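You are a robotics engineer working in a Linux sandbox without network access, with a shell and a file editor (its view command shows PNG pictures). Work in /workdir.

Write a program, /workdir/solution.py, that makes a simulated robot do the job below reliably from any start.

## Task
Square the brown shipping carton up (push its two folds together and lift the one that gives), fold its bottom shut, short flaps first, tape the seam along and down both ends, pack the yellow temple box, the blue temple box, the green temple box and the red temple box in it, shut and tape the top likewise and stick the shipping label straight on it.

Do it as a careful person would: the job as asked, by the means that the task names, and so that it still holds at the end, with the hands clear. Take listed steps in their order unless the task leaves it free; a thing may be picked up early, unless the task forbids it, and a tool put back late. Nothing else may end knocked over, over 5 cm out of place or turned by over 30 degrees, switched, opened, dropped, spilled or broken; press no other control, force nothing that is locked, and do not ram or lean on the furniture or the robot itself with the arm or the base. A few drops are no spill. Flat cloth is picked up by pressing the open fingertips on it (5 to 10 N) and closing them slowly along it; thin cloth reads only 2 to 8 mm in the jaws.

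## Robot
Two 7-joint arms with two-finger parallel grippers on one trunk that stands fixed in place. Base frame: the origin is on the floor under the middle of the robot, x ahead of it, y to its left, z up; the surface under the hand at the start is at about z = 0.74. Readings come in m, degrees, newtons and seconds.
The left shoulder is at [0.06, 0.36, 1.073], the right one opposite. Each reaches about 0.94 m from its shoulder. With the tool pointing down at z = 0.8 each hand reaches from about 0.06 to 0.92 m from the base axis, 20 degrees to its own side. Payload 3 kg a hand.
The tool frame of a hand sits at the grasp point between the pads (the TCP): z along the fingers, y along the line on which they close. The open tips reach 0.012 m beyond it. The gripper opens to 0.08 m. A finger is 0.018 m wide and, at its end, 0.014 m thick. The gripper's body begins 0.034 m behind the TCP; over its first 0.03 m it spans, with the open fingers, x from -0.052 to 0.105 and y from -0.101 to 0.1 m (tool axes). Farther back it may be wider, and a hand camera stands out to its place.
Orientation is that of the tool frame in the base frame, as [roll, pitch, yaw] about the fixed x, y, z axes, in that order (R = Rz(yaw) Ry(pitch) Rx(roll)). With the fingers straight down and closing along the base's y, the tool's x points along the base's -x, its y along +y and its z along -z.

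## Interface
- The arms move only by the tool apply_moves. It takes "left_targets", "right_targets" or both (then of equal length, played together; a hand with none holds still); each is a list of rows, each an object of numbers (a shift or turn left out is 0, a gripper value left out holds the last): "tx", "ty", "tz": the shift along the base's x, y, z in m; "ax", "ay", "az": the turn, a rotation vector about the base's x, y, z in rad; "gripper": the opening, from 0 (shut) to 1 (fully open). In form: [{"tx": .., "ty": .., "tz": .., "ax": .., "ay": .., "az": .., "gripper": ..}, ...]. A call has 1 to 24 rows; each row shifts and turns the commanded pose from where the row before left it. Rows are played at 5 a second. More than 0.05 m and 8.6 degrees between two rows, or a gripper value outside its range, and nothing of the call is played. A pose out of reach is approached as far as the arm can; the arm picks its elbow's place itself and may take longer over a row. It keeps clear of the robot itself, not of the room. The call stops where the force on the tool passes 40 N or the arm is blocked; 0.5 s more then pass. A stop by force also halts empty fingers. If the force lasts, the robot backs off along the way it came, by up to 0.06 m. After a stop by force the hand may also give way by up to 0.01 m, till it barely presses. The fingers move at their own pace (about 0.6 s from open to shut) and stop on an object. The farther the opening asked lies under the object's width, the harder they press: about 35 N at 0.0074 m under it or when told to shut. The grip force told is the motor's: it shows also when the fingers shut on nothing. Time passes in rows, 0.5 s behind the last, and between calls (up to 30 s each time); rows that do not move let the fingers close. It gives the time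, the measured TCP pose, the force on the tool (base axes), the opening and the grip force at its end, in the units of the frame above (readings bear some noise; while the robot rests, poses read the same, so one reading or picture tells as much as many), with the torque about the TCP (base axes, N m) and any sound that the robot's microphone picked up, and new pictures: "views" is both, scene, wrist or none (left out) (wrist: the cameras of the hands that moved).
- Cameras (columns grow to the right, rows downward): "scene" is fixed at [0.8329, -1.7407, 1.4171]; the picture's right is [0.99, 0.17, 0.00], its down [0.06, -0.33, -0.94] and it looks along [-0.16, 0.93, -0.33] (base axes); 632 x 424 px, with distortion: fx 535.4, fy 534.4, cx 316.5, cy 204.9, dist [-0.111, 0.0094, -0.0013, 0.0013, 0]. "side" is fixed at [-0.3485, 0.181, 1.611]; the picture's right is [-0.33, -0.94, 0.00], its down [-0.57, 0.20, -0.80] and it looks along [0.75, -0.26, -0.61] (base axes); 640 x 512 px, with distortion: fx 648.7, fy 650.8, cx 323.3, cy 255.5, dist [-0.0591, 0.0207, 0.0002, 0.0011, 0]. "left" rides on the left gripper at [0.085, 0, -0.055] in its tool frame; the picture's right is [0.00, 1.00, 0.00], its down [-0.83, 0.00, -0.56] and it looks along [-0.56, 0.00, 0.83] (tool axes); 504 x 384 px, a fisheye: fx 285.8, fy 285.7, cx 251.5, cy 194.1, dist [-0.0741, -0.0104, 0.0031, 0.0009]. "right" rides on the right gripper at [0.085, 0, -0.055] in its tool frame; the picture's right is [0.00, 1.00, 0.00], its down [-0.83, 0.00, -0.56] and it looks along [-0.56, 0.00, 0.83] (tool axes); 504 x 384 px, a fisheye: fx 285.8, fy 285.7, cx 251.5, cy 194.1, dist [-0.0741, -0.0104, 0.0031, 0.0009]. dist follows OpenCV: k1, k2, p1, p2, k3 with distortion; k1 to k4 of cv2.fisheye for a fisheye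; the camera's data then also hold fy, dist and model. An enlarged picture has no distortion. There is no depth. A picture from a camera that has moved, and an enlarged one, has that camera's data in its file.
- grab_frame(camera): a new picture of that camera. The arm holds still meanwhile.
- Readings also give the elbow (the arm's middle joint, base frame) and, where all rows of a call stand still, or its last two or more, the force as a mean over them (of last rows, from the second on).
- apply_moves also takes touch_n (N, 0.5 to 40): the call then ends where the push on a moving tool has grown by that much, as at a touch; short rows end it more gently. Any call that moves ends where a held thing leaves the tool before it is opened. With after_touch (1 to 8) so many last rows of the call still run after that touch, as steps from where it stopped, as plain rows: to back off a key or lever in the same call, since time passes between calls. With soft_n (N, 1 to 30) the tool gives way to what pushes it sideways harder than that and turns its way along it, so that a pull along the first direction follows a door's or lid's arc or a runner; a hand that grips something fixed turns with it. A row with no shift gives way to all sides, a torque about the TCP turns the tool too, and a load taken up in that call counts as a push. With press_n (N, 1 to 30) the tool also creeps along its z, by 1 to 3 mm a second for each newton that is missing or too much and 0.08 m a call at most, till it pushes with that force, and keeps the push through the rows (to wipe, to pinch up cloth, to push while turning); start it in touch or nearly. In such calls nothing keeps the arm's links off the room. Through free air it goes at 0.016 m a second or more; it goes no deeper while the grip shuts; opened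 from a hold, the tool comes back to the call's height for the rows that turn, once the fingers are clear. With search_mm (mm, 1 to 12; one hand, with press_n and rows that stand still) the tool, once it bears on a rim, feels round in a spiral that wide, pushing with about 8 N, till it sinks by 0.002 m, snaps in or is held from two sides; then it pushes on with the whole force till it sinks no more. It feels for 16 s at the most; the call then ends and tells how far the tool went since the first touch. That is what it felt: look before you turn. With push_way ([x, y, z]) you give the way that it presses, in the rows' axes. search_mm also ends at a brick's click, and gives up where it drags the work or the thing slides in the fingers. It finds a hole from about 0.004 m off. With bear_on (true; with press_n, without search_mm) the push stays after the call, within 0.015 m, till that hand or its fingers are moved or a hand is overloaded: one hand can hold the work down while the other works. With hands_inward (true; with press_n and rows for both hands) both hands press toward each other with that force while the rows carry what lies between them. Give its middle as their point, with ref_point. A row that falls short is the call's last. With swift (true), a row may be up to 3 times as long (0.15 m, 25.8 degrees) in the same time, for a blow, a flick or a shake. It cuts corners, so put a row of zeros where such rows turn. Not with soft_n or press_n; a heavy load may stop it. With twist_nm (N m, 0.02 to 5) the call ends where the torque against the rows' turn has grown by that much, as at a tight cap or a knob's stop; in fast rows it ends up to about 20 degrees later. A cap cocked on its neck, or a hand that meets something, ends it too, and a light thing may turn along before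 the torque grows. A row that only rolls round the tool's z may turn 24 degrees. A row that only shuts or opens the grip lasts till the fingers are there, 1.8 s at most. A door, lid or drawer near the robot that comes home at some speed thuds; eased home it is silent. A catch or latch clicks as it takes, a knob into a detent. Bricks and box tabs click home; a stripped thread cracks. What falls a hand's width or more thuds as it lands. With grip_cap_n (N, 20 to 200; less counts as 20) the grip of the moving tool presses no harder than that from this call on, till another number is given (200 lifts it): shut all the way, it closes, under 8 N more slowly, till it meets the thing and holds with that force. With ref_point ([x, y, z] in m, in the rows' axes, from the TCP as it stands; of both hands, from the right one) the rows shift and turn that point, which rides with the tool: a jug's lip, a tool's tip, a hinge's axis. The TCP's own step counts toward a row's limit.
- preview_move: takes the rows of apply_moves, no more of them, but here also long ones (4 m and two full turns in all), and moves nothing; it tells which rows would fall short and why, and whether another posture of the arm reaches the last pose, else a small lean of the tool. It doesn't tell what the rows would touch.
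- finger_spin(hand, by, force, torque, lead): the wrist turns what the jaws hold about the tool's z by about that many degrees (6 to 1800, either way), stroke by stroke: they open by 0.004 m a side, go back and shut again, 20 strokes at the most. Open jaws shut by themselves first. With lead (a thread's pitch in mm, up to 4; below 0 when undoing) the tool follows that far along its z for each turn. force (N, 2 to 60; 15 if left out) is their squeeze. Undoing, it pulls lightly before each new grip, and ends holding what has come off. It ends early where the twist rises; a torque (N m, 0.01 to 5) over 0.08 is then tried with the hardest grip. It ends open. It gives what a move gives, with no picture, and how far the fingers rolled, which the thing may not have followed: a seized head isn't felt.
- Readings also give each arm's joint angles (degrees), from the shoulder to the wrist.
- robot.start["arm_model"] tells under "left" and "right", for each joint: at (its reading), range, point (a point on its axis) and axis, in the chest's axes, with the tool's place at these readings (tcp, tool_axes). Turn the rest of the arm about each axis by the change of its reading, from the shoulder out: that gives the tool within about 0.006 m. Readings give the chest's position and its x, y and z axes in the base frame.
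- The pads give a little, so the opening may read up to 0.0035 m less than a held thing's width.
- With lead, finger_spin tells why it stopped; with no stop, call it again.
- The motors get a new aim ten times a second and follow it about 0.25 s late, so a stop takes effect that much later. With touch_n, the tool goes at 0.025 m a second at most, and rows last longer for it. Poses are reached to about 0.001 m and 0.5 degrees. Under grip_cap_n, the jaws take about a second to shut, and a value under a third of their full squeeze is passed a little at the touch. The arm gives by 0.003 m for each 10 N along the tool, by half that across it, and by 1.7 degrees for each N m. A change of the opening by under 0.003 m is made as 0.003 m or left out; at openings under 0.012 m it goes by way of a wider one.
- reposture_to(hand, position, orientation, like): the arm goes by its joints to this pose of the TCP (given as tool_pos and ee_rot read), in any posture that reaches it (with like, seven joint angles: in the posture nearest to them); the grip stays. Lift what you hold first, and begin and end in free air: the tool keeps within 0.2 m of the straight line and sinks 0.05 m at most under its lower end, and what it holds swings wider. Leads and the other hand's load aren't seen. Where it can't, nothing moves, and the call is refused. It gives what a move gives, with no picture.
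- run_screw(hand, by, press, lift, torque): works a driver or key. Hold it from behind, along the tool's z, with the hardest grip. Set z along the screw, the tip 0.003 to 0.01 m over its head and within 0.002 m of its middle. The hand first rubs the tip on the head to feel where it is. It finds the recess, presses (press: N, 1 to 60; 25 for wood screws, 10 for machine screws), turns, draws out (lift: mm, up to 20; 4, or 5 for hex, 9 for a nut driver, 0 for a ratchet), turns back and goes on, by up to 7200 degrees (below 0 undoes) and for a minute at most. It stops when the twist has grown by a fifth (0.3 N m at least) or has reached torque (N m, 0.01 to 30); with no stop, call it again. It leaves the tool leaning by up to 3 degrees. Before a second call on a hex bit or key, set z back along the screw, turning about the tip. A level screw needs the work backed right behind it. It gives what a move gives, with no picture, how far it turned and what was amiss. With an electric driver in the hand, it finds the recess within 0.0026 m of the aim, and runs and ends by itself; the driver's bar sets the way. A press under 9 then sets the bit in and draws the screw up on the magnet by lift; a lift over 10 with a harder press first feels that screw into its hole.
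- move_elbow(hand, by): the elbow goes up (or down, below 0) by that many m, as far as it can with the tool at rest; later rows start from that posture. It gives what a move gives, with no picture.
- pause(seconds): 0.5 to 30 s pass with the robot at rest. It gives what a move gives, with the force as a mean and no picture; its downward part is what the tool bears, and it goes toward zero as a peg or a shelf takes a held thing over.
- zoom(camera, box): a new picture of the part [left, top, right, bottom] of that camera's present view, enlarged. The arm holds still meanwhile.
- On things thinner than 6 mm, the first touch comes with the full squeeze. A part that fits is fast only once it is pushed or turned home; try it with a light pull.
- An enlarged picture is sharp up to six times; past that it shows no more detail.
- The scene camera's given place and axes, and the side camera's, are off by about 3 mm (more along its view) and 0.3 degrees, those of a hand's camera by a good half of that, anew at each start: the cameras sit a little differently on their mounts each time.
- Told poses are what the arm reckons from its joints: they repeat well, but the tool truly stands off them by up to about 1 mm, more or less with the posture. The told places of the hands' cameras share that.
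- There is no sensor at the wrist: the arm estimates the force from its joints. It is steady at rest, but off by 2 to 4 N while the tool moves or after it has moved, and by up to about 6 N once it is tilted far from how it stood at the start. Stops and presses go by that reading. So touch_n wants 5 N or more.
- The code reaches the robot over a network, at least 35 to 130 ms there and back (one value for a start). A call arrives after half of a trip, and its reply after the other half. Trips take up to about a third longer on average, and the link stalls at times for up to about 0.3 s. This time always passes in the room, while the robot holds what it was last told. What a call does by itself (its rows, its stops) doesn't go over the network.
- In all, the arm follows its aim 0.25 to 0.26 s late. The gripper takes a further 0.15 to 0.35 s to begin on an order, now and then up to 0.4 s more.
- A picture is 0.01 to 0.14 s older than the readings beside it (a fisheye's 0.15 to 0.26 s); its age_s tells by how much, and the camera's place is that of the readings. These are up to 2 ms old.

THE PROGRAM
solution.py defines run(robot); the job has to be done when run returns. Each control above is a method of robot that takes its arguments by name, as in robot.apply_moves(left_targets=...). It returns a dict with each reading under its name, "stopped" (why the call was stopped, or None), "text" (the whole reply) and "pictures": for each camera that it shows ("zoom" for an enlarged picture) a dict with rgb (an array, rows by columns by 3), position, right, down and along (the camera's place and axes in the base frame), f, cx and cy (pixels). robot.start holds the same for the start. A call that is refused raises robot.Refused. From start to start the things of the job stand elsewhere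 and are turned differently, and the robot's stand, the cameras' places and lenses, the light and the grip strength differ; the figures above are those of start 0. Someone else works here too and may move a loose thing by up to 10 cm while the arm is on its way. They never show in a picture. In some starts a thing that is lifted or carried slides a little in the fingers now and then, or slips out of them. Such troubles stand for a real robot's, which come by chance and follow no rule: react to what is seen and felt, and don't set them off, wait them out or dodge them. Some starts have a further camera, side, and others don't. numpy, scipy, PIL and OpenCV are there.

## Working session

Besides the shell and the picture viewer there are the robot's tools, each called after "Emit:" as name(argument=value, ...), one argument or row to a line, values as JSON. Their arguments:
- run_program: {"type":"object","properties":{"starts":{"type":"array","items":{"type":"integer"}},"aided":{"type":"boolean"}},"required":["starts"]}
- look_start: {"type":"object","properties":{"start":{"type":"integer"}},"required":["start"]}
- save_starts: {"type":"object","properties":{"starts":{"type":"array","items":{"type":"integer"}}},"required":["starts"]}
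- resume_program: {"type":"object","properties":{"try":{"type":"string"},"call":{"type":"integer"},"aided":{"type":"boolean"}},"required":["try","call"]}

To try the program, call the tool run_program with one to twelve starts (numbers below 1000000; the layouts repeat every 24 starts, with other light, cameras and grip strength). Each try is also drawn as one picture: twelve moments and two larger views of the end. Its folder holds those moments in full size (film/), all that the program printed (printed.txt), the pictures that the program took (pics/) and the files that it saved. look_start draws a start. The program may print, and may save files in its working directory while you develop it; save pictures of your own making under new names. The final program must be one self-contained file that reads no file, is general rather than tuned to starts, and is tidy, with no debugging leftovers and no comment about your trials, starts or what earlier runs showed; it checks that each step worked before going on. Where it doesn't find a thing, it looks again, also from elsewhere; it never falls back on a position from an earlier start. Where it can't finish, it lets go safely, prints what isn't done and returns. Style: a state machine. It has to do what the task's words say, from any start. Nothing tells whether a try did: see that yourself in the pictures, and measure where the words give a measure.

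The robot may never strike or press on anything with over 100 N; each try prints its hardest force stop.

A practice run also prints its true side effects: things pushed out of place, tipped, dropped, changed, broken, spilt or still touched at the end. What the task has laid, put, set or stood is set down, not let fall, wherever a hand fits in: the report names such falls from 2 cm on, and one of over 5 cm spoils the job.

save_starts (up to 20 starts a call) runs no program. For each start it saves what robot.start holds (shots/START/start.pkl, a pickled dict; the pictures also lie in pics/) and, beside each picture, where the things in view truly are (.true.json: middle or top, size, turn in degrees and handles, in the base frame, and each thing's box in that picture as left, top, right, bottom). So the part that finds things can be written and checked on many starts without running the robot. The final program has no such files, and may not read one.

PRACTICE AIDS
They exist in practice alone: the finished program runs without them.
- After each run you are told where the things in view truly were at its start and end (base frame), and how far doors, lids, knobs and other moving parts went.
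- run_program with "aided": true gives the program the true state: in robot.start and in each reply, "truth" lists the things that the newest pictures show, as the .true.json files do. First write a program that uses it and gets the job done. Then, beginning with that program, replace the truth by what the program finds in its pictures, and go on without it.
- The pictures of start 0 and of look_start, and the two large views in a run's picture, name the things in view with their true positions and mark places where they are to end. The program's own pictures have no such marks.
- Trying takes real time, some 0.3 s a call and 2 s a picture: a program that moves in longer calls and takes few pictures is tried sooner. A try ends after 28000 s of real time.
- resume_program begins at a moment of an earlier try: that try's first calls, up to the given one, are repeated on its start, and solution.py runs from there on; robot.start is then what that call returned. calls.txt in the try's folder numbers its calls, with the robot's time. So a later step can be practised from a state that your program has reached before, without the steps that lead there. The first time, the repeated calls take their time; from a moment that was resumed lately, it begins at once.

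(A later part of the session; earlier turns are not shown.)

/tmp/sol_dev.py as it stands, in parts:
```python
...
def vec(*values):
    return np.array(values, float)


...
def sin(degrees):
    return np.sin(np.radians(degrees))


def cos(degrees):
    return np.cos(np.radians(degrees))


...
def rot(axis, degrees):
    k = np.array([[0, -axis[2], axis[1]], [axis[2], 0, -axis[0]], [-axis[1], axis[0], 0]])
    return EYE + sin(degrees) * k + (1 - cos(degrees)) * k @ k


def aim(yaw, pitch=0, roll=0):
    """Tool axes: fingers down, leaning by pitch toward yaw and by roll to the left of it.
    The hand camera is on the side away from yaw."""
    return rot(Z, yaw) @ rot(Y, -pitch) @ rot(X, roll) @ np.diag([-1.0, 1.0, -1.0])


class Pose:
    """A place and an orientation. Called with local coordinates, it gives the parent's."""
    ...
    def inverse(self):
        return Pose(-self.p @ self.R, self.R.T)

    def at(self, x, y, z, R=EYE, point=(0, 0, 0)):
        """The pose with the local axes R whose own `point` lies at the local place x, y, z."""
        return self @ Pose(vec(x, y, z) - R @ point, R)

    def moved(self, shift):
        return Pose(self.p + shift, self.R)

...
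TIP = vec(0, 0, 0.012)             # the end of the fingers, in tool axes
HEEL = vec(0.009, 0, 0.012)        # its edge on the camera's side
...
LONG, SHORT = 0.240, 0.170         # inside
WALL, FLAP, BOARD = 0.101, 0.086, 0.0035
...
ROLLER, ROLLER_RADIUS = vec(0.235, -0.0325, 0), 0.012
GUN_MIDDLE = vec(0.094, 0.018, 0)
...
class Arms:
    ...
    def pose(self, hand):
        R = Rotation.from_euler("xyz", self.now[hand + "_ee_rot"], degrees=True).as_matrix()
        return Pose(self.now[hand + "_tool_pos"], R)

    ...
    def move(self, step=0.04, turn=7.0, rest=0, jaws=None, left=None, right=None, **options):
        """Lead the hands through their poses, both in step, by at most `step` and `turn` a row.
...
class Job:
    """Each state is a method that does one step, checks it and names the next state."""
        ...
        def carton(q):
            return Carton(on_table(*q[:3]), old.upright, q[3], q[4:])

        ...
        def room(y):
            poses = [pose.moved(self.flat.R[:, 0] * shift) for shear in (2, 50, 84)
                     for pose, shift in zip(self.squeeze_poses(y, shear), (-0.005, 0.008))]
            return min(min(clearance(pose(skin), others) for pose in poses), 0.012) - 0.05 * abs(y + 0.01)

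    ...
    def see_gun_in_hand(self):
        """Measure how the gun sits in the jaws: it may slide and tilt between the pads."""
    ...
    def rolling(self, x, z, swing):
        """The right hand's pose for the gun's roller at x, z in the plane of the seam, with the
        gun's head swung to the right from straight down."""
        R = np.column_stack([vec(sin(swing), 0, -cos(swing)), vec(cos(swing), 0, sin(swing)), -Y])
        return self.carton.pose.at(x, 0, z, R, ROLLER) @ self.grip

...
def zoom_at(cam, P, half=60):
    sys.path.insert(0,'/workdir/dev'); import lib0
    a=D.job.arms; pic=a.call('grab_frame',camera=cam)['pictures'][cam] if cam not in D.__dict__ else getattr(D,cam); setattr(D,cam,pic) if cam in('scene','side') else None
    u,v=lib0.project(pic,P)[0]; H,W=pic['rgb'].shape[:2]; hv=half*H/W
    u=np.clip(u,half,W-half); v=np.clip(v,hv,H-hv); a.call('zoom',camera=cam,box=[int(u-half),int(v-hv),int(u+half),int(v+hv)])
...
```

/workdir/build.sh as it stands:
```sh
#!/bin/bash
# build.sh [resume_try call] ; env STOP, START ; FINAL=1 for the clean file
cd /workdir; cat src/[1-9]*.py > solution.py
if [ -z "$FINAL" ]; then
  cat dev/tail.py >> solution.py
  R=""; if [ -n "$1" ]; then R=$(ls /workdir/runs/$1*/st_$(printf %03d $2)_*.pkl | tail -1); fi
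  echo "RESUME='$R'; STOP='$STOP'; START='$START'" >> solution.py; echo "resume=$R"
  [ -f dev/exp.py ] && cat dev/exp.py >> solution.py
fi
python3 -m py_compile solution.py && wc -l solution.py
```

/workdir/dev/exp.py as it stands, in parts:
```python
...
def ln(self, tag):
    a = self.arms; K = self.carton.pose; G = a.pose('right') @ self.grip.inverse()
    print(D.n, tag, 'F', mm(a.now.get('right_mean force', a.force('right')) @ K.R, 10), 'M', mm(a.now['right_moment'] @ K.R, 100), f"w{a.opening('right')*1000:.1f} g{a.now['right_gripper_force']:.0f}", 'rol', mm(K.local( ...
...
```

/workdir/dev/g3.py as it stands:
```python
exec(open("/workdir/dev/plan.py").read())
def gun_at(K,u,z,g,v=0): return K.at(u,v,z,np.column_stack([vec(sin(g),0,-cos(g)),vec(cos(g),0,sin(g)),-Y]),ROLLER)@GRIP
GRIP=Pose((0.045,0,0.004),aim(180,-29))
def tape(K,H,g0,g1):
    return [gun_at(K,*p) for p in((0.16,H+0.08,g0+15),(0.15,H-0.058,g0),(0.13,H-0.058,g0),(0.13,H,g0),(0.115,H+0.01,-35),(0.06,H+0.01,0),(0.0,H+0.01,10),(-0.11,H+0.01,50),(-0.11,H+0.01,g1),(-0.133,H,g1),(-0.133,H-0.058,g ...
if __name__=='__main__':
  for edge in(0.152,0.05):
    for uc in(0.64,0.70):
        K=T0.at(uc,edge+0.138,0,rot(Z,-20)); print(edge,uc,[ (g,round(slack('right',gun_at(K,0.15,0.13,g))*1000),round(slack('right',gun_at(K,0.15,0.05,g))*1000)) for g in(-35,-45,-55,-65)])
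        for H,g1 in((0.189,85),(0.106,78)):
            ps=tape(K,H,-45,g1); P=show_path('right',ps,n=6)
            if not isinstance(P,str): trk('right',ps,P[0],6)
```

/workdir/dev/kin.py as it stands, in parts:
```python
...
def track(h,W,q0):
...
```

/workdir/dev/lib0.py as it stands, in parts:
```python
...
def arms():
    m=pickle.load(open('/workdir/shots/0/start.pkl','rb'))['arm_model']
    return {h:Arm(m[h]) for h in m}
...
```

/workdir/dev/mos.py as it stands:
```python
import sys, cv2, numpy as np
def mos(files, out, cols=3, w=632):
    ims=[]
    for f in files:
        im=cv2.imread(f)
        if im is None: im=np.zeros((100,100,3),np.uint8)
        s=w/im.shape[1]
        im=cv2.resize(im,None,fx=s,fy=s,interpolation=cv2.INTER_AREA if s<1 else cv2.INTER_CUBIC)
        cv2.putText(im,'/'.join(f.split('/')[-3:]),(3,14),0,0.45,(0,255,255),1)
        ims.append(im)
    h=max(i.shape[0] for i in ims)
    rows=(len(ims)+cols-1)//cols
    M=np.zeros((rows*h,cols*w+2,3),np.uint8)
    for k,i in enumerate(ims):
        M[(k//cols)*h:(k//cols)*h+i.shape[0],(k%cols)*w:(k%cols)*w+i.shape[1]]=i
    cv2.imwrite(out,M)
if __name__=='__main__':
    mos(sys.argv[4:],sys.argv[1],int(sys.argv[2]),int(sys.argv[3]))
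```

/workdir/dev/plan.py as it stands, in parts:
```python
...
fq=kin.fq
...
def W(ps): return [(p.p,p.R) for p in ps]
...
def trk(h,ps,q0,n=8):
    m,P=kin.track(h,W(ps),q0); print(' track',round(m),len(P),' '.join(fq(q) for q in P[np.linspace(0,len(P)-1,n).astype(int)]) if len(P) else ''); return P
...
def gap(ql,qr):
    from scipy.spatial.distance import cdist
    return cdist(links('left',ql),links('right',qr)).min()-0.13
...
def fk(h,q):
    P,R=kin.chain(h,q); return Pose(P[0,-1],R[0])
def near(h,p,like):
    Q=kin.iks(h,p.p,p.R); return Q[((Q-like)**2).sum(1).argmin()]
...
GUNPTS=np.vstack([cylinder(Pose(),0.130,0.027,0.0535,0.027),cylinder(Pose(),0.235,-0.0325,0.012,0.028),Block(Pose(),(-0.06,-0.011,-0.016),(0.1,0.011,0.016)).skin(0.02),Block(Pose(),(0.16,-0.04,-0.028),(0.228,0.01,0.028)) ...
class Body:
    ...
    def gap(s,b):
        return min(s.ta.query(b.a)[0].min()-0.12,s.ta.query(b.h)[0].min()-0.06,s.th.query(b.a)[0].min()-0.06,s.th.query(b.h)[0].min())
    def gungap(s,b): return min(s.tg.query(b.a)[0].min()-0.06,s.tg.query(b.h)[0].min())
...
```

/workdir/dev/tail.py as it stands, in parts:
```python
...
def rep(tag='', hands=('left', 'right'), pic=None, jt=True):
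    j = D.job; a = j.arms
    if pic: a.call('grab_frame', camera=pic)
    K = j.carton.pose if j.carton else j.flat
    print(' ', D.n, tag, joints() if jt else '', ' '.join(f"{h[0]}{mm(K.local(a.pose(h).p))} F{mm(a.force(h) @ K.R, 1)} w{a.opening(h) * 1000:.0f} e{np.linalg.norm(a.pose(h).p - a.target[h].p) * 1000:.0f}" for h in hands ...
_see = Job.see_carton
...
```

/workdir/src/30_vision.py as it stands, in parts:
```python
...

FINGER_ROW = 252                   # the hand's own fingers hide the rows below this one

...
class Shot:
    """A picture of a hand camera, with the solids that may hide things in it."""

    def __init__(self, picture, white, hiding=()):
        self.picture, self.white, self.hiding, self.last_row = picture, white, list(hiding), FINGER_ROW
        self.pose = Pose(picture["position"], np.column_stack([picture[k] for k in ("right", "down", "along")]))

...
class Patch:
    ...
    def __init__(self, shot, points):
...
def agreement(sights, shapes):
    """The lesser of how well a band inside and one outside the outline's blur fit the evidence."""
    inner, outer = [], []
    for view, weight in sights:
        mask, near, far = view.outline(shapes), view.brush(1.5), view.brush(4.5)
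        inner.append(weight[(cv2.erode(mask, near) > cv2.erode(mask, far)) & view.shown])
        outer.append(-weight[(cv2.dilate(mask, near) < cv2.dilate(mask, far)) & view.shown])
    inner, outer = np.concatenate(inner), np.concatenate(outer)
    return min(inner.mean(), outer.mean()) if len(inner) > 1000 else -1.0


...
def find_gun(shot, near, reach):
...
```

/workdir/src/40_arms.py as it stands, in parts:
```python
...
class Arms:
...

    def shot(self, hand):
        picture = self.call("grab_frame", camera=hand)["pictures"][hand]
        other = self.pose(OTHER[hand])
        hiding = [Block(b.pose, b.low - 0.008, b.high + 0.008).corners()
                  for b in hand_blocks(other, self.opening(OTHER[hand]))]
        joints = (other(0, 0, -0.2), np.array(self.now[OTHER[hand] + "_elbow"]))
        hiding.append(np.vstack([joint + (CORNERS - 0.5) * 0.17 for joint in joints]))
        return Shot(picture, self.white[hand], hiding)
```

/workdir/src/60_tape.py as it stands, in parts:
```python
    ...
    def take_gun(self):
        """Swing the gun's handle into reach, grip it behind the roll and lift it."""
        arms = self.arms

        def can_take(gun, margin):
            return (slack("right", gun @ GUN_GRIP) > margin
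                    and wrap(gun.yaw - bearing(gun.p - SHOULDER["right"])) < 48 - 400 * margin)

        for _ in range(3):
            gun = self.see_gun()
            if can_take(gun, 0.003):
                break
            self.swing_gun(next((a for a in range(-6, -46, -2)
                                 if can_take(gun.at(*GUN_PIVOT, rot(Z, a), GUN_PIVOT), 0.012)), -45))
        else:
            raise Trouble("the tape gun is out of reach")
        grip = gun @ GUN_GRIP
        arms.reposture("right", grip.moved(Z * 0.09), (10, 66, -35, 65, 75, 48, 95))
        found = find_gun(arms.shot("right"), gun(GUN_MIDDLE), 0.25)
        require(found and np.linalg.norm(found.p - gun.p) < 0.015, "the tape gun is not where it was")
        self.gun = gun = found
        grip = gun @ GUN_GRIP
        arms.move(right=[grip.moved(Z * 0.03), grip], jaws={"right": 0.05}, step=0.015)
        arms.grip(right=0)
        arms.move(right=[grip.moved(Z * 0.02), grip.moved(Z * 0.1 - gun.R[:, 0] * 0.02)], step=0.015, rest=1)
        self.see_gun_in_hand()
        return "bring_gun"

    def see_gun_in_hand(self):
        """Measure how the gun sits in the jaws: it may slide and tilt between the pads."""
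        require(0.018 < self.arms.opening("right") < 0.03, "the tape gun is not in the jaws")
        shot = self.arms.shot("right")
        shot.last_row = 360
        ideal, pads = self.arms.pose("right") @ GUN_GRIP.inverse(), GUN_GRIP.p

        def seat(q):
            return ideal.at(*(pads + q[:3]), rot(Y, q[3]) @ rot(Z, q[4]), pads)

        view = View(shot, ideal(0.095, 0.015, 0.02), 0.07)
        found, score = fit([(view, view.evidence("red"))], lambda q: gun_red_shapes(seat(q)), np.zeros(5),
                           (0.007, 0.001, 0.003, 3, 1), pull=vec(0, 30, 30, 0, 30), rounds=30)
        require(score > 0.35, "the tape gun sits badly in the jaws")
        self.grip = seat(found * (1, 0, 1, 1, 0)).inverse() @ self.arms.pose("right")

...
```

View /tmp/m.jpg

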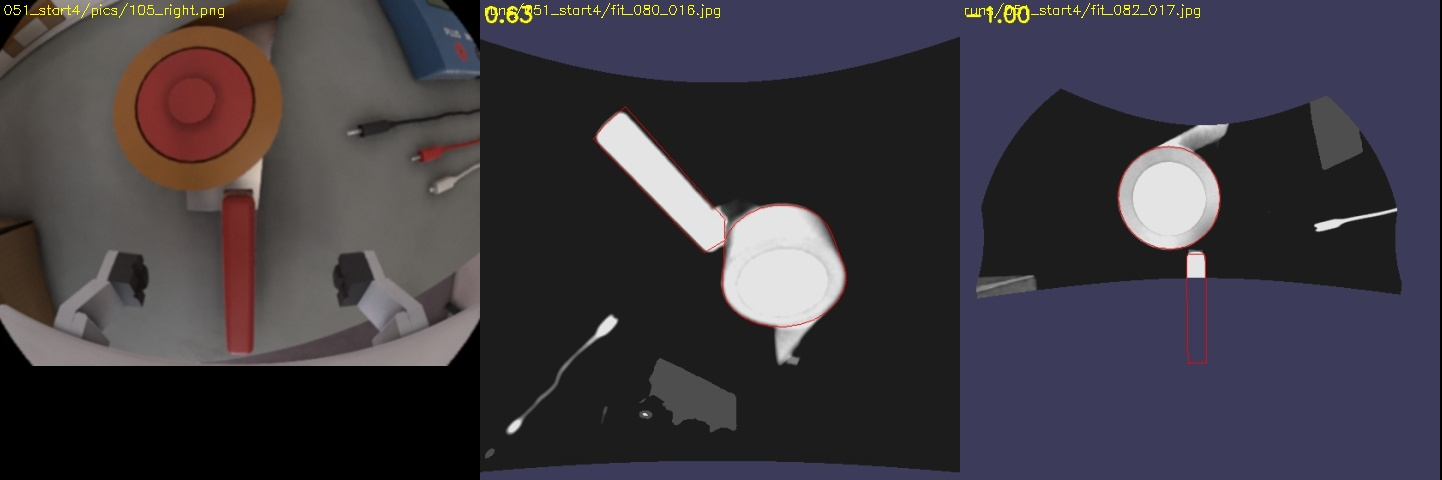

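```bash
cd /workdir; python3 - <<'EOF'
s=open('src/30_vision.py').read()
s=s.replace('''    inner, outer = [], []
    for view, weight in sights:
        mask, near, far''','''    inner, outer, pixels = [], [], 0
    for view, weight in sights:
        mask, near, far''')
s=s.replace('''    inner, outer = np.concatenate(inner), np.concatenate(outer)
    return min(inner.mean(), outer.mean()) if len(inner) > 1000 else -1.0''','''        pixels += min(len(inner[-1]), len(outer[-1])) / view.enlarged ** 2
    return min(np.concatenate(inner).mean(), np.concatenate(outer).mean()) if pixels > 150 else -1.0''')
s=s.replace('''    def __init__(self, picture, white, hiding=()):
        self.picture, self.white, self.hiding, self.last_row = picture, white, list(hiding), FINGER_ROW''','''    def __init__(self, picture, white, hiding=(), last_row=FINGER_ROW):
        self.picture, self.white, self.hiding, self.last_row = picture, white, list(hiding), last_row''')
s=s.replace('''FINGER_ROW = 252                   # the hand's own fingers hide the rows below this one''','''FINGER_ROW, BODY_ROW = 252, 360    # the hand's own fingers and its body show below these rows''')
open('src/30_vision.py','w').write(s)
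s=open('src/40_arms.py').read()
s=s.replace("def shot(self, hand):","def shot(self, hand, last_row=FINGER_ROW):").replace("return Shot(picture, self.white[hand], hiding)","return Shot(picture, self.white[hand], hiding, last_row)")
open('src/40_arms.py','w').write(s)
s=open('src/60_tape.py').read()
s=s.replace('''        shot = self.arms.shot("right")
        shot.last_row = 360
''','''        shot = self.arms.shot("right", BODY_ROW)
''').replace('''find_gun(arms.shot("right"), gun(GUN_MIDDLE), 0.25)''','''find_gun(arms.shot("right", BODY_ROW), gun(GUN_MIDDLE), 0.25)''')
open('src/60_tape.py','w').write(s)
s=open('dev/tail.py').read()
s=s.replace("    K = j.carton.pose if j.carton else j.flat\n","    K = j.carton.pose if j.carton else j.flat or Pose()\n")
open('dev/tail.py','w').write(s)
EOF
./build.sh 051 72
```

```text
resume=/workdir/runs/051_start4/st_072_take_gun.pkl
1223 solution.py
```

Emit:
resume_program(
  try="051_start4",
  call=72,
  aided=true,
)

```text
start 4: the program ran to its end; ended at 225 s after 37 calls; force stops 0; side effects: ship carton back bottom is still touched; ship carton front bottom is still touched; ship gun is still touched; picture: runs/052_start4/film.png
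truly, at the start (base frame, m): brown shipping carton middle [0.63, -0.195, 0.742], turned -51.0 degrees; yellow temple box middle [0.438, -0.14, 0.757], turned 46.0 degrees; brown shipping carton inside top [0.595, -0.223, 0.828], turned -51.0 degrees; blue temple box middle [0.366, -0.04, 0.757], turned 153.0 degrees; green temple box middle [0.527, -0.033, 0.757], turned 39.0 degrees; red temple box middle [0.476, 0.018, 0.757], turned -125.0 degrees; shipping label middle [0.616, 0.08, 0.815], turned -42.0 degrees; brown shipping carton front bottom flap middle [0.556, -0.254, 0.742], turned to 0.0 degrees (shut 90.0, open 0.0); brown shipping carton left bottom flap middle [0.538, -0.224, 0.749], turned to 0.0 degrees (shut 90.0, open 0.0); brown shipping carton back bottom flap middle [0.663, -0.386, 0.752], turned to 0.0 degrees (shut 90.0, open 0.0); brown shipping carton right bottom flap middle [0.688, -0.411, 0.745], turned to -0.0 degrees (shut 90.0, open 0.0); label feeder middle [0.633, 0.099, 0.777], turned -42.0 degrees; brown shipping carton left wall middle [0.608, -0.168, 0.749], turned to 2.0 degrees (shut 90.0, open 0.0); brown shipping carton back wall middle [0.736, -0.328, 0.752], turned to 178.0 degrees (shut 90.0, open 0.0); brown shipping carton right wall middle [0.758, -0.355, 0.745], turned to 2.0 degrees (shut 90.0, open 0.0); brown shipping carton left top flap middle [0.678, -0.111, 0.749], turned to 0.0 degrees (shut 90.0, open 0.0)
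truly, at the end (base frame, m): brown shipping carton middle [0.523, -0.304, 0.876], turned -57.0 degrees; yellow temple box middle [0.438, -0.14, 0.757], turned 46.0 degrees; brown shipping carton inside top [0.596, -0.257, 0.921], turned -57.0 degrees; blue temple box middle [0.366, -0.04, 0.757], turned 153.0 degrees; green temple box middle [0.527, -0.033, 0.757], turned 39.0 degrees; red temple box middle [0.476, 0.018, 0.757], turned -125.0 degrees; shipping label middle [0.616, 0.08, 0.815], turned -42.0 degrees; brown shipping carton left bottom flap middle [0.554, -0.195, 0.923], turned to 90.0 degrees (shut 90.0, open 0.0); brown shipping carton left wall middle [0.532, -0.158, 0.876], turned to 87.8 degrees (shut 90.0, open 0.0); red tape gun middle [0.748, -0.493, 0.943], turned 122.0 degrees; brown shipping carton front bottom flap middle [0.56, -0.281, 0.927], turned to 90.3 degrees (shut 90.0, open 0.0); brown shipping carton back bottom flap middle [0.636, -0.239, 0.927], turned to 90.3 degrees (shut 90.0, open 0.0); brown shipping carton back wall middle [0.672, -0.216, 0.876], turned to 92.2 degrees (shut 90.0, open 0.0); brown shipping carton left top flap middle [0.531, -0.157, 0.786], turned to -1.1 degrees (shut 90.0, open 0.0); brown shipping carton right bottom flap middle [0.642, -0.325, 0.923], turned to 90.0 degrees (shut 90.0, open 0.0); brown shipping carton front top flap middle [0.523, -0.305, 0.783], turned to -0.7 degrees (shut 90.0, open 0.0)
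truly, parts that move: brown shipping carton front bottom flap turns from 90 (shut) to 0 (open) degrees: 0 at the start, -1.4 to 90.3 on the way, 90.3 at the end; brown shipping carton left bottom flap turns from 90 (shut) to 0 (open) degrees: 0 at the start, -0.2 to 131.8 on the way, 90 at the end; brown shipping carton back bottom flap turns from 90 (shut) to 0 (open) degrees: 0 at the start, -11.9 to 90.3 on the way, 90.3 at the end; brown shipping carton right bottom flap turns from 90 (shut) to 0 (open) degrees: -0 at the start, -0.1 to 126.6 on the way, 90 at the end; brown shipping carton left wall turns from 90 (shut) to 0 (open) degrees: 2 at the start, 2 to 129.9 on the way, 87.8 at the end; brown shipping carton back wall turns from 90 (shut) to 0 (open) degrees: 178 at the start, 50.1 to 178 on the way, 92.2 at the end; brown shipping carton right wall turns from 90 (shut) to 0 (open) degrees: 2 at the start, 2 to 129.9 on the way, 87.8 at the end; brown shipping carton left top flap turns from 90 (shut) to 0 (open) degrees: 0 at the start, -1.3 to 0 on the way, -1.1 at the end
72 take_gun t=160 real=0
  74 gun y54 moved[1 1 0] slack-44 s0.79 
  80 gun y30 moved[-20 17 0] slack29 s0.59 
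  86 inhand d[2 0 -0] piv-0.5 s0.52 w22.0 grip22 err h[1 -1 -0] c[1 -1 -2]
86 bring_gun t=185 real=37
90 tape_seam t=197 real=56
  92 inhand d[2 0 2] piv0.8 s0.62 w22.0 grip22 err h[1 0 3] c[1 -0 -1]
93 free F [-9 12 -33] M [-44 33 -29] w22.0 g22 rol [141 0 133] Fl [1 -1 14] 
94 2.0 F [-3 14 -50] M [-19 32 -22] w22.0 g22 rol [138 1 133] Fl [1 -1 14] 
95 0.5 F [48 7 -47] M [-15 24 -8] w22.0 g22 rol [137 1 132] Fl [1 -1 14] 
96 -1.0 F [56 6 -39] M [-22 14 -20] w22.0 g22 rol [137 0 132] Fl [0 -1 14] 
97 -2.5 F [70 5 -24] M [-36 -1 -17] w22.0 g22 rol [137 -0 132] Fl [-1 -1 15] 
98 -4.0 F [88 10 -30] M [-26 4 -12] w22.0 g22 rol [137 -0 132] Fl [-1 -1 14] 
99 -5.5 F [91 -2 -39] M [-24 -19 -29] w22.0 g22 rol [136 -0 131] Fl [-2 -1 15] 
100 -7.0 F [96 -6 -46] M [-8 -20 -31] w22.4 g22 rol [134 0 130] Fl [-2 -1 15] 
101 -8.5 F [92 -7 -46] M [-15 -13 -35] w22.8 g22 rol [133 0 130] Fl [-2 -1 15] 
102 -10.0 F [89 -11 -33] M [-21 -28 -34] w23.0 g22 rol [132 0 130] Fl [-2 -1 15] 
103 -11.5 F [96 5 -33] M [-40 -34 -35] w23.4 g22 rol [130 0 129] Fl [-2 -1 15] 
  104 inhand d[3 0 1] piv0.0 s0.56 w23.4 grip22 err h[2 -4 1] c[-0 3 -1]
105 up 12 F [57 21 -48] M [-29 -41 -50] w24.5 g22 rol [127 1 142] Fl [-2 -1 14] 
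106 up 24 F [53 11 -45] M [-30 -23 -54] w24.7 g22 rol [127 1 154] Fl [-2 -1 14] 
107 up 36 F [58 13 -46] M [-40 -9 -39] w24.9 g22 rol [127 1 166] Fl [-2 -1 15] rip
108 up 48 F [62 31 -44] M [-41 -32 -28] w24.9 g22 rol [126 1 177] Fl [-2 -1 14] rip
  109 inhand d[3 0 1] piv0.0 s0.34 w24.9 grip22 err h[3 -7 1] c[-1 6 -1]
109 TROUBLE the tape gun sits badly in the jaws ['tape_seam:1219', 'sh:1184', 'see_gun_in_hand:1001', 'require:653']
  109  Kb90 Fb90 Lb90 Lw88 Rb90  l[-104 -2 202] F[-2 -1 14] w48 e9 r[303 -6 247] F[6 3 -5] w25 e2
```

```bash
cd /workdir
python3 - <<'EOF'
s=open('dev/exp.py').read()
s+='''
def wall(self):
    arms, carton = self.arms, self.carton
    wall, top, low = LONG / 2 + BOARD + ROLLER_RADIUS, carton.top + ROLLER_RADIUS, carton.top - 0.055
    g = -60; d = -0.002
    arms.move(right=self.rolling(wall + d, low, g), step=0.002, rest=3); ln(self, 'on')
    for z in np.arange(0.006, 0.05, 0.006):
        arms.move(right=self.rolling(wall + d, low + z, g), step=0.003, rest=0); ln(self, f'up {z*1000:.0f}')
    for a in (0, 25, 50, 75, 90):
        r = ROLLER_RADIUS - 0.002
        arms.move(right=self.rolling(wall - ROLLER_RADIUS + r * cos(a), carton.top + r * sin(a), g), step=0.003, rest=0); ln(self, f'corner {a}')
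    for x, g in ((0.11, -52), (0.10, -45), (0.09, -40), (0.08, -35)):
        arms.move(right=self.rolling(x, top - 0.002, g), step=0.004, rest=0); ln(self, f'top {x}')
    self.see_gun_in_hand()
    arms.move(right=self.rolling(0.08, top + 0.02, -30), step=0.01, rest=3); ln(self, 'off')
    zoom_at('side', carton.pose(0.12, 0, 0.17), 70); zoom_at('scene', carton.pose(0.12, 0, 0.17), 70)
    return 'x'
Job.wall = wall
'''
open('dev/exp.py','w').write(s)
EOF
./build.sh 052 93
```

```text
resume=/workdir/runs/052_start4/st_093_wall.pkl
1241 solution.py
```

Emit:
resume_program(
  try="052_start4",
  call=93,
  aided=true,
)

```text
start 4: the program ran to its end; ended at 231 s after 24 calls; force stops 0; side effects: ship carton back bottom is still touched; ship carton front bottom is still touched; ship gun is still touched; picture: runs/053_start4/film.png
truly, at the start (base frame, m): brown shipping carton middle [0.63, -0.195, 0.742], turned -51.0 degrees; yellow temple box middle [0.438, -0.14, 0.757], turned 46.0 degrees; brown shipping carton inside top [0.595, -0.223, 0.828], turned -51.0 degrees; blue temple box middle [0.366, -0.04, 0.757], turned 153.0 degrees; green temple box middle [0.527, -0.033, 0.757], turned 39.0 degrees; red temple box middle [0.476, 0.018, 0.757], turned -125.0 degrees; shipping label middle [0.616, 0.08, 0.815], turned -42.0 degrees; brown shipping carton front bottom flap middle [0.556, -0.254, 0.742], turned to 0.0 degrees (shut 90.0, open 0.0); brown shipping carton left bottom flap middle [0.538, -0.224, 0.749], turned to 0.0 degrees (shut 90.0, open 0.0); brown shipping carton back bottom flap middle [0.663, -0.386, 0.752], turned to 0.0 degrees (shut 90.0, open 0.0); brown shipping carton right bottom flap middle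 [0.688, -0.411, 0.745], turned to -0.0 degrees (shut 90.0, open 0.0); label feeder middle [0.633, 0.099, 0.777], turned -42.0 degrees; brown shipping carton left wall middle [0.608, -0.168, 0.749], turned to 2.0 degrees (shut 90.0, open 0.0); brown shipping carton back wall middle [0.736, -0.328, 0.752], turned to 178.0 degrees (shut 90.0, open 0.0); brown shipping carton right wall middle [0.758, -0.355, 0.745], turned to 2.0 degrees (shut 90.0, open 0.0); brown shipping carton left top flap middle [0.678, -0.111, 0.749], turned to 0.0 degrees (shut 90.0, open 0.0)
truly, at the end (base frame, m): brown shipping carton middle [0.523, -0.306, 0.876], turned -57.0 degrees; yellow temple box middle [0.438, -0.14, 0.757], turned 46.0 degrees; brown shipping carton inside top [0.596, -0.259, 0.921], turned -57.0 degrees; blue temple box middle [0.366, -0.04, 0.757], turned 153.0 degrees; green temple box middle [0.527, -0.033, 0.757], turned 39.0 degrees; red temple box middle [0.476, 0.018, 0.757], turned -125.0 degrees; shipping label middle [0.616, 0.08, 0.815], turned -42.0 degrees; brown shipping carton left bottom flap middle [0.554, -0.196, 0.923], turned to 90.0 degrees (shut 90.0, open 0.0); brown shipping carton left wall middle [0.532, -0.159, 0.876], turned to 87.8 degrees (shut 90.0, open 0.0); red tape gun middle [0.703, -0.424, 1.057], turned 118.0 degrees; brown shipping carton front bottom flap middle [0.56, -0.282, 0.927], turned to 90.3 degrees (shut 90.0, open 0.0); brown shipping carton back bottom flap middle [0.636, -0.241, 0.927], turned to 90.3 degrees (shut 90.0, open 0.0); brown shipping carton back wall middle [0.673, -0.217, 0.876], turned to 92.2 degrees (shut 90.0, open 0.0); brown shipping carton left top flap middle [0.532, -0.158, 0.786],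 turned to -1.1 degrees (shut 90.0, open 0.0); brown shipping carton right bottom flap middle [0.642, -0.327, 0.923], turned to 90.0 degrees (shut 90.0, open 0.0); brown shipping carton front top flap middle [0.523, -0.306, 0.783], turned to -0.7 degrees (shut 90.0, open 0.0)
truly, parts that move: brown shipping carton front bottom flap turns from 90 (shut) to 0 (open) degrees: 0 at the start, 0 to 90.3 on the way, 90.3 at the end; brown shipping carton left bottom flap turns from 90 (shut) to 0 (open) degrees: 0 at the start, 0 to 90 on the way, 90 at the end; brown shipping carton back bottom flap turns from 90 (shut) to 0 (open) degrees: 0 at the start, 0 to 90.3 on the way, 90.3 at the end; brown shipping carton right bottom flap turns from 90 (shut) to 0 (open) degrees: -0 at the start, -0 to 90 on the way, 90 at the end; brown shipping carton left wall turns from 90 (shut) to 0 (open) degrees: 2 at the start, 2 to 87.8 on the way, 87.8 at the end; brown shipping carton back wall turns from 90 (shut) to 0 (open) degrees: 178 at the start, 92.2 to 178 on the way, 92.2 at the end; brown shipping carton right wall turns from 90 (shut) to 0 (open) degrees: 2 at the start, 2 to 87.8 on the way, 87.8 at the end; brown shipping carton left top flap turns from 90 (shut) to 0 (open) degrees: 0 at the start, -1.2 to 0 on the way, -1.1 at the end
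93 wall t=202 real=0
94 on F [49 10 -46] M [-13 11 -28] w22.0 g22 rol [137 0 133] Fl [-0 -1 14] 
95 up 6 F [49 10 -46] M [-41 0 -32] w22.0 g22 rol [137 0 137] Fl [-1 -1 14] 
96 up 12 F [49 10 -46] M [-33 -0 -23] w22.0 g22 rol [137 -0 143] Fl [-1 -1 15] rip
97 up 18 F [49 10 -46] M [-42 -10 -11] w22.0 g22 rol [137 1 150] Fl [-1 -1 14] 
98 up 24 F [49 10 -46] M [-44 -10 -37] w22.0 g22 rol [137 0 155] Fl [-2 -1 14] rip
99 up 30 F [49 10 -46] M [-32 -2 -26] w22.0 g22 rol [137 -0 161] Fl [-1 -1 14] 
100 up 36 F [49 10 -46] M [-34 -12 -51] w22.0 g22 rol [136 0 167] Fl [-2 -1 14] 
101 up 42 F [49 10 -46] M [-38 -7 -44] w22.0 g22 rol [136 -1 173] Fl [-1 -1 14] rip
102 up 48 F [49 10 -46] M [-26 6 -30] w22.0 g22 rol [136 -0 179] Fl [-2 -1 14] 
103 corner 0 F [49 10 -46] M [-22 14 -34] w22.0 g22 rol [136 -1 185] Fl [-1 -1 14] 
104 corner 25 F [49 10 -46] M [-33 51 -43] w22.0 g22 rol [133 -0 194] Fl [2 -1 14] 
105 corner 50 F [49 10 -46] M [-38 50 -35] w22.0 g22 rol [130 -0 198] Fl [1 -1 14] rip
106 corner 75 F [49 10 -46] M [-13 82 -25] w22.0 g22 rol [125 1 200] Fl [1 -1 14] 
107 corner 90 F [49 10 -46] M [-20 79 -20] w22.0 g22 rol [122 0 201] Fl [1 -1 14] 
108 top 0.11 F [49 10 -46] M [-20 93 -19] w22.0 g22 rol [108 -0 201] Fl [2 -1 13] 
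109 top 0.1 F [49 10 -46] M [-15 102 -11] w22.0 g22 rol [98 -1 201] Fl [2 -1 14] 
110 top 0.09 F [49 10 -46] M [-22 92 -24] w22.0 g22 rol [88 -0 201] Fl [2 -1 13] rip
111 top 0.08 F [49 10 -46] M [-28 92 -12] w22.0 g22 rol [78 -1 201] Fl [1 -1 14] rip
  112 inhand d[2 0 2] piv0.7 s0.61 w22.0 grip22 err h[1 -0 3] c[1 -1 -0]
113 off F [1 12 -33] M [-47 50 -9] w22.0 g22 rol [81 -1 221] Fl [1 -1 14] 
117 end x real=52
```

```bash
cd /workdir; python3 dev/mos.py /tmp/m.jpg 2 600 $(ls runs/053_start4/pics/*zoom.png | tail -2); tail -8 runs/053_start4/log.txt
```

```text
110 apply_moves t=223.9 r[720 -462 1062] F[2 1 -1] w22.0 q[-86 56 82 115 22 29 -50] rip 
111 apply_moves t=226.0 r[709 -444 1074] F[2 0 -1] w22.0 q[-89 54 85 120 21 24 -51] rip 
112 grab_frame t=None   
113 apply_moves t=230.4 r[702 -434 1108] F[2 1 -3] w22.0 q[-92 50 89 122 20 22 -51]  
114 grab_frame t=None   
115 zoom t=None   
116 grab_frame t=None   
117 zoom t=None   
```

View /tmp/m.jpg

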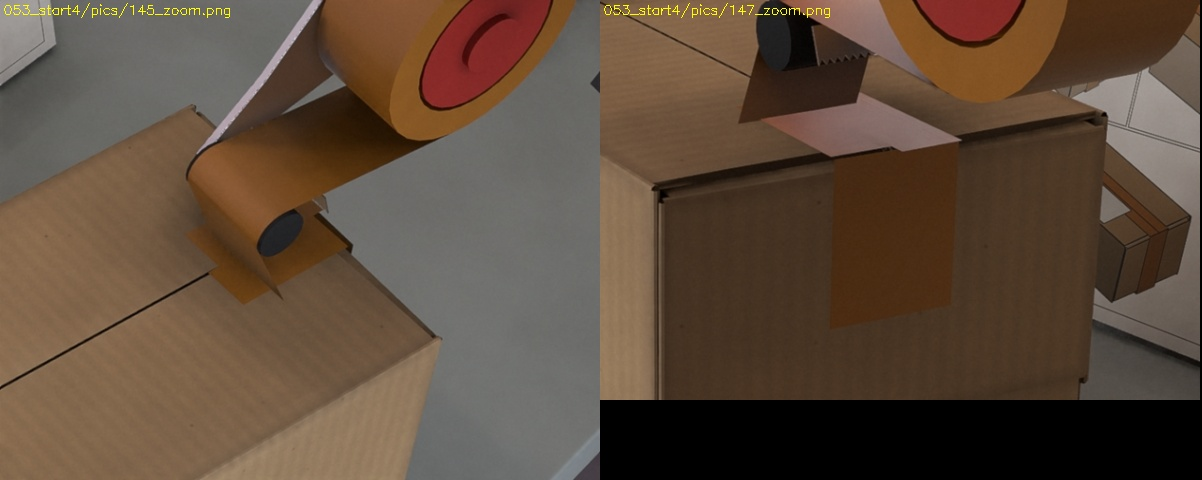

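```bash
cd /workdir
grep -h "^7[0-2] \|^69 " runs/051_start4/log.txt | cut -c1-200
cat > dev/g10.py <<'EOF'
exec(open("/workdir/dev/g3.py").read().split("if __name__")[0])
G=GRIP.inverse()(GUNPTS)
def RB(P): return Body('right',P,0.022,G)
def rp(n,R,L,edge): print(f'   {n}: gap {R.gap(L)*1000:.0f} gun {R.gungap(L)*1000:.0f} room {L.room(edge)*1000:.0f}')
for edge,uc in((0.15,0.60),(0.05,0.625)):
  for H in(0.189,0.106):
    K=T0.at(uc,edge+0.133,0,rot(Z,-15)); g1=82; print(edge,H)
    hold=K.at(-0.1,0,H,aim(0,50),HEEL); qh=near('left',hold,vec(-10,60,10,70,0,30,-30)); print('   hold',fq(qh))
    for x in(0.02,-0.01,-0.04):
        q=near('right',gun_at(K,x,H+0.01,0),vec(-84,66,90,125,-110,22,50)); rp(f'x{x} {fq(q)}',RB(q),Body('left',qh,0.048),edge)
    ps=[gun_at(K,*p) for p in((0.05,H+0.01,-5),(0.0,H+0.01,5),(-0.112,H+0.01,15),(-0.112,H+0.016,g1),(-0.133,H,g1),(-0.133,H-0.058,g1),(-0.16,H-0.05,g1),(-0.2,H+0.07,50))]
    P=trk('right',ps,near('right',ps[0],vec(-84,68,90,120,-95,20,30)),6)
    k=lambda p:min(range(len(P)),key=lambda i:np.linalg.norm(fk('right',P[i]).p-p.p))
    st=K.at(-0.053,0.074,H,aim(-50,30)@rot(Z,70),TIP); wait=st.moved(K.R@(-0.26,0.06,0.17))
    qw=near('left',wait,vec(35,10,10,115,17,45,-150))
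    rp('wait',RB(P[::2]),Body('left',qw,0),edge)
    Q=trk('left',[wait,st.moved(Z*0.07),st],qw,4); rp('in',RB(P[k(ps[3])]),Body('left',Q,0),edge); rp('wall',RB(P[k(ps[3]):k(ps[6])]),Body('left',Q[-1],0),edge)
    Q=trk('left',[hold,hold.moved(Z*0.04+K.R@(-0.04,0,0)),wait],qh,4); rp('out',RB(P[k(ps[1])]),Body('left',Q,0.048),edge)
EOF
python3 dev/g10.py
```

```text
69 apply_moves t=155.5 l[541 -173 972] F[-1 -2 -3] w48.5 q[56 28 -3 103 104 4 -106]  
70 apply_moves t=157.3 l[542 -174 943] F[-2 1 12] w48.5 q[58 31 -6 101 115 6 -116]  
71 apply_moves t=160.4 r[538 -344 1133] F[0 1 4] w0.0 q[-50 -31 42 136 40 58 -60]  
72 grab_frame t=None   
0.15 0.189
   hold [8 37 38 118 -3 -15 -27]
   x0.02 [-86 65 96 131 -101 21 39]: gap 120 gun 97 room 125
   x-0.01 [-86 62 98 133 -105 22 46]: gap 102 gun 67 room 125
   x-0.04 [-85 62 99 135 -109 24 52]: gap 87 gun 37 room 125
 track 27 62 [-86 72 95 128 -92 23 27] [-81 61 105 139 -118 36 58] [-69 42 109 145 -127 56 68] [-27 20 83 142 -125 77 65] [-0 40 65 137 -132 99 59] [-41 44 111 137 -118 82 56]
   wait: gap 94 gun 73 room -33
 track 22 25 [19 5 -3 109 32 72 -176] [17 18 9 98 30 64 -168] [25 36 8 78 28 63 -160] [27 48 10 70 26 58 -160]
   in: gap 47 gun 27 room -33
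   wall: gap 47 gun 27 room 54
 track 18 43 [8 37 38 118 -4 -15 -26] [-38 43 74 128 -27 5 -49] [-55 61 91 121 -34 43 -91] [-57 63 100 109 -36 74 -130]
   out: gap 88 gun 77 room -63
0.15 0.106
   hold [12 48 33 115 -5 -22 -30]
   x0.02 [-83 69 87 130 -120 19 50]: gap 120 gun 97 room 102
   x-0.01 [-82 71 89 133 -124 23 54]: gap 102 gun 67 room 102
   x-0.04 [-81 71 90 136 -127 27 59]: gap 87 gun 37 room 102
 track 16 62 [-84 72 84 127 -107 16 36] [-77 72 95 142 -134 42 62] [-57 56 94 148 -143 68 69] [-18 46 72 143 -143 97 61] [3 57 59 134 -145 109 59] [-32 57 99 141 -131 92 59]
   wait: gap 94 gun 73 room -33
 track 24 25 [21 9 -5 115 35 63 -182] [32 24 -8 102 39 59 -177] [36 41 -5 81 39 58 -169] [35 55 -1 69 38 54 -168]
   in: gap 58 gun 27 room -33
   wall: gap 58 gun 27 room 29
 track 10 43 [12 48 33 115 -5 -22 -29] [-28 48 60 127 -35 -4 -47] [-52 66 83 123 -42 36 -90] [-57 68 93 114 -43 67 -130]
   out: gap 88 gun 77 room -77
0.05 0.189
   hold [31 37 24 112 9 -16 -26]
   x0.02 [-105 68 99 142 -86 18 19]: gap 120 gun 97 room 125
   x-0.01 [-104 74 102 144 -94 25 26]: gap 102 gun 67 room 125
   x-0.04 [-104 72 103 146 -98 24 33]: gap 87 gun 37 room 125
 track 11 62 [-103 78 98 137 -79 26 10] [-102 71 110 152 -112 33 44] [-92 57 120 161 -129 54 60] [-69 25 121 161 -127 79 66] [-67 -9 133 151 -110 70 81] [-69 47 133 154 -111 78 57]
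   wait: gap 94 gun 73 room -33
 track 17 25 [34 2 -8 114 34 65 -168] [43 18 -10 99 37 61 -164] [45 37 -8 76 38 62 -157] [47 51 -8 65 41 59 -158]
   in: gap 45 gun 26 room -33
   wall: gap 45 gun 26 room 54
 track 17 43 [31 37 24 112 9 -16 -25] [-19 35 65 126 -20 -2 -43] [-45 52 89 124 -30 32 -84] [-51 61 100 114 -37 67 -120]
   out: gap 88 gun 77 room -132
0.05 0.106
   hold [31 49 25 108 8 -22 -30]
   x0.02 [-100 62 86 139 -108 7 36]: gap 120 gun 97 room 102
   x-0.01 [-101 65 88 142 -115 11 43]: gap 102 gun 67 room 102
   x-0.04 [-101 68 91 145 -120 16 48]: gap 87 gun 37 room 102
 track 9 62 [-101 69 84 138 -86 9 12] [-99 74 97 154 -131 34 52] [-82 62 102 164 -147 64 65] [-36 40 83 161 -142 99 67] [-4 51 62 151 -141 115 67] [-51 62 111 160 -129 95 59]
   wait: gap 94 gun 73 room -33
 track 20 25 [25 6 3 120 37 55 -174] [27 23 9 104 34 50 -166] [36 42 6 80 31 52 -158] [37 58 9 65 28 49 -156]
   in: gap 67 gun 25 room -33
   wall: gap 67 gun 25 room 29
 track 9 43 [31 49 25 108 8 -22 -29] [-7 41 50 125 -26 -11 -41] [-40 59 79 125 -42 26 -81] [-50 64 92 119 -43 59 -121]
   out: gap 88 gun 77 room -142
```

```bash
cd /workdir; cat > dev/g10.py <<'EOF'
exec(open("/workdir/dev/g3.py").read().split("if __name__")[0])
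G=GRIP.inverse()(GUNPTS)
def RB(P): return Body('right',P,0.022,G)
def rp(n,R,L,edge): return f'{n} {R.gap(L)*1000:.0f}/{R.gungap(L)*1000:.0f}/{L.room(edge)*1000:.0f} '
for edge,uc in((0.15,0.60),(0.05,0.625)):
  for H in(0.189,0.106):
    K=T0.at(uc,edge+0.133,0,rot(Z,-15)); g1=82; print(edge,H)
    hold=K.at(-0.1,0,H,aim(0,50),HEEL); qh=near('left',hold,vec(58,31,-6,101,115,6,-116))
    ps=[gun_at(K,*p) for p in((0.05,H+0.01,-5),(-0.01,H+0.01,0),(-0.112,H+0.01,15),(-0.112,H+0.016,g1),(-0.133,H,g1),(-0.133,H-0.058,g1),(-0.16,H-0.05,g1),(-0.2,H+0.07,50))]
    m,P=kin.track('right',W(ps),near('right',ps[0],vec(-84,68,90,120,-95,20,30)))
    k=lambda p:min(range(len(P)),key=lambda i:np.linalg.norm(fk('right',P[i]).p-p.p))
    st=K.at(-0.053,0.074,H,aim(-50,30)@rot(Z,70),TIP)
    for d in((-0.26,0.0,0.17),(-0.2,0.0,0.25),(-0.12,0,0.28),(-0.28,-0.02,0.25)):
        wait=st.moved(K.R@d); qw=near('left',wait,vec(35,10,10,115,17,45,-150))
        o=rp('wait',RB(P[::2]),Body('left',qw,0),edge)
        m,Q=kin.track('left',W([wait,st.moved(Z*0.07),st]),qw); o+=rp('in',RB(P[k(ps[3])]),Body('left',Q,0),edge)+rp('wall',RB(P[k(ps[3]):k(ps[6])]),Body('left',Q[-1],0),edge)+f'm{m:.0f} {fq(qw)}'
        m,Q=kin.track('left',W([hold,hold.moved(Z*0.04+K.R@(-0.04,0,0)),wait]),qh); o+=rp(' out',RB(P[k(ps[1])]),Body('left',Q,0.048),edge)+f'm{m:.0f} {fq(Q[-1])}'
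        print('  ',d,o)
EOF
python3 dev/g10.py
```

```text
0.15 0.189
   (-0.26, 0.0, 0.17) wait 36/24/25 in 83/86/25 wall 83/84/25 m-2 [18 -2 3 118 33 68 -173] out 60/67/25 m43 [100 -11 -76 119 22 63 -166]
   (-0.2, 0.0, 0.25) wait 63/40/40 in 38/26/40 wall 38/26/54 m21 [32 4 -8 100 31 77 -164] out 60/67/40 m44 [33 4 -10 100 32 77 -164]
   (-0.12, 0, 0.28) wait 84/46/61 in 50/26/54 wall 50/26/54 m22 [22 17 7 79 28 81 -155] out 60/67/61 m30 [74 68 -112 75 106 126 -171]
   (-0.28, -0.02, 0.25) wait 35/25/39 in 37/26/39 wall 37/26/54 m21 [26 -9 -6 115 30 76 -167] out 60/67/102 m-2 [47 1 -14 126 66 38 -128]
0.15 0.106
   (-0.26, 0.0, 0.17) wait 36/24/25 in 59/27/25 wall 59/27/29 m24 [17 3 4 124 36 58 -179] out 53/67/25 m18 [100 22 -85 122 56 72 -191]
   (-0.2, 0.0, 0.25) wait 63/40/40 in 59/27/29 wall 59/27/29 m24 [23 6 2 109 33 66 -169] out 53/67/40 m40 [24 6 1 109 33 66 -169]
   (-0.12, 0, 0.28) wait 84/46/61 in 62/28/29 wall 62/28/29 m25 [20 17 10 90 29 70 -160] out 53/67/61 m40 [36 17 -10 90 34 72 -163]
   (-0.28, -0.02, 0.25) wait 35/25/39 in 89/123/39 wall 89/123/43 m-2 [24 -7 -3 124 33 66 -173] out 53/67/96 m-2 [54 15 -17 124 93 31 -138]
0.05 0.189
   (-0.26, 0.0, 0.17) wait 36/24/25 in 54/23/25 wall 54/23/54 m18 [31 -4 1 121 34 61 -164] out 64/67/25 m35 [102 -11 -67 122 23 56 -157]
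   (-0.2, 0.0, 0.25) wait 63/40/40 in 50/25/40 wall 50/25/54 m17 [34 3 1 102 31 70 -155] out 64/67/40 m35 [50 3 -16 102 32 70 -156]
   (-0.12, 0, 0.28) wait 84/46/61 in 54/24/54 wall 54/24/54 m18 [31 17 8 79 27 75 -147] out 64/67/61 m34 [39 17 -3 79 30 76 -149]
   (-0.28, -0.02, 0.25) wait 35/25/39 in 48/25/39 wall 48/25/54 m17 [30 -11 2 118 32 69 -158] out 64/67/94 m-2 [55 1 -10 125 64 32 -124]
0.05 0.106
   (-0.26, 0.0, 0.17) wait 36/24/25 in 58/27/25 wall 58/27/29 m19 [37 2 -4 127 39 51 -171] out 55/67/25 m34 [62 2 -28 126 40 52 -172]
   (-0.2, 0.0, 0.25) wait 63/40/40 in 66/26/29 wall 66/26/29 m20 [24 6 12 111 33 60 -160] out 55/67/40 m26 [100 73 -109 106 97 116 -181]
   (-0.12, 0, 0.28) wait 84/46/61 in 69/25/29 wall 69/25/29 m21 [29 18 10 90 28 65 -152] out 55/67/61 m34 [37 18 0 90 31 66 -154]
   (-0.28, -0.02, 0.25) wait 35/25/39 in 69/25/29 wall 69/25/29 m21 [30 -8 3 126 35 59 -164] out 55/67/39 m23 [121 51 -109 122 74 96 -186]
```

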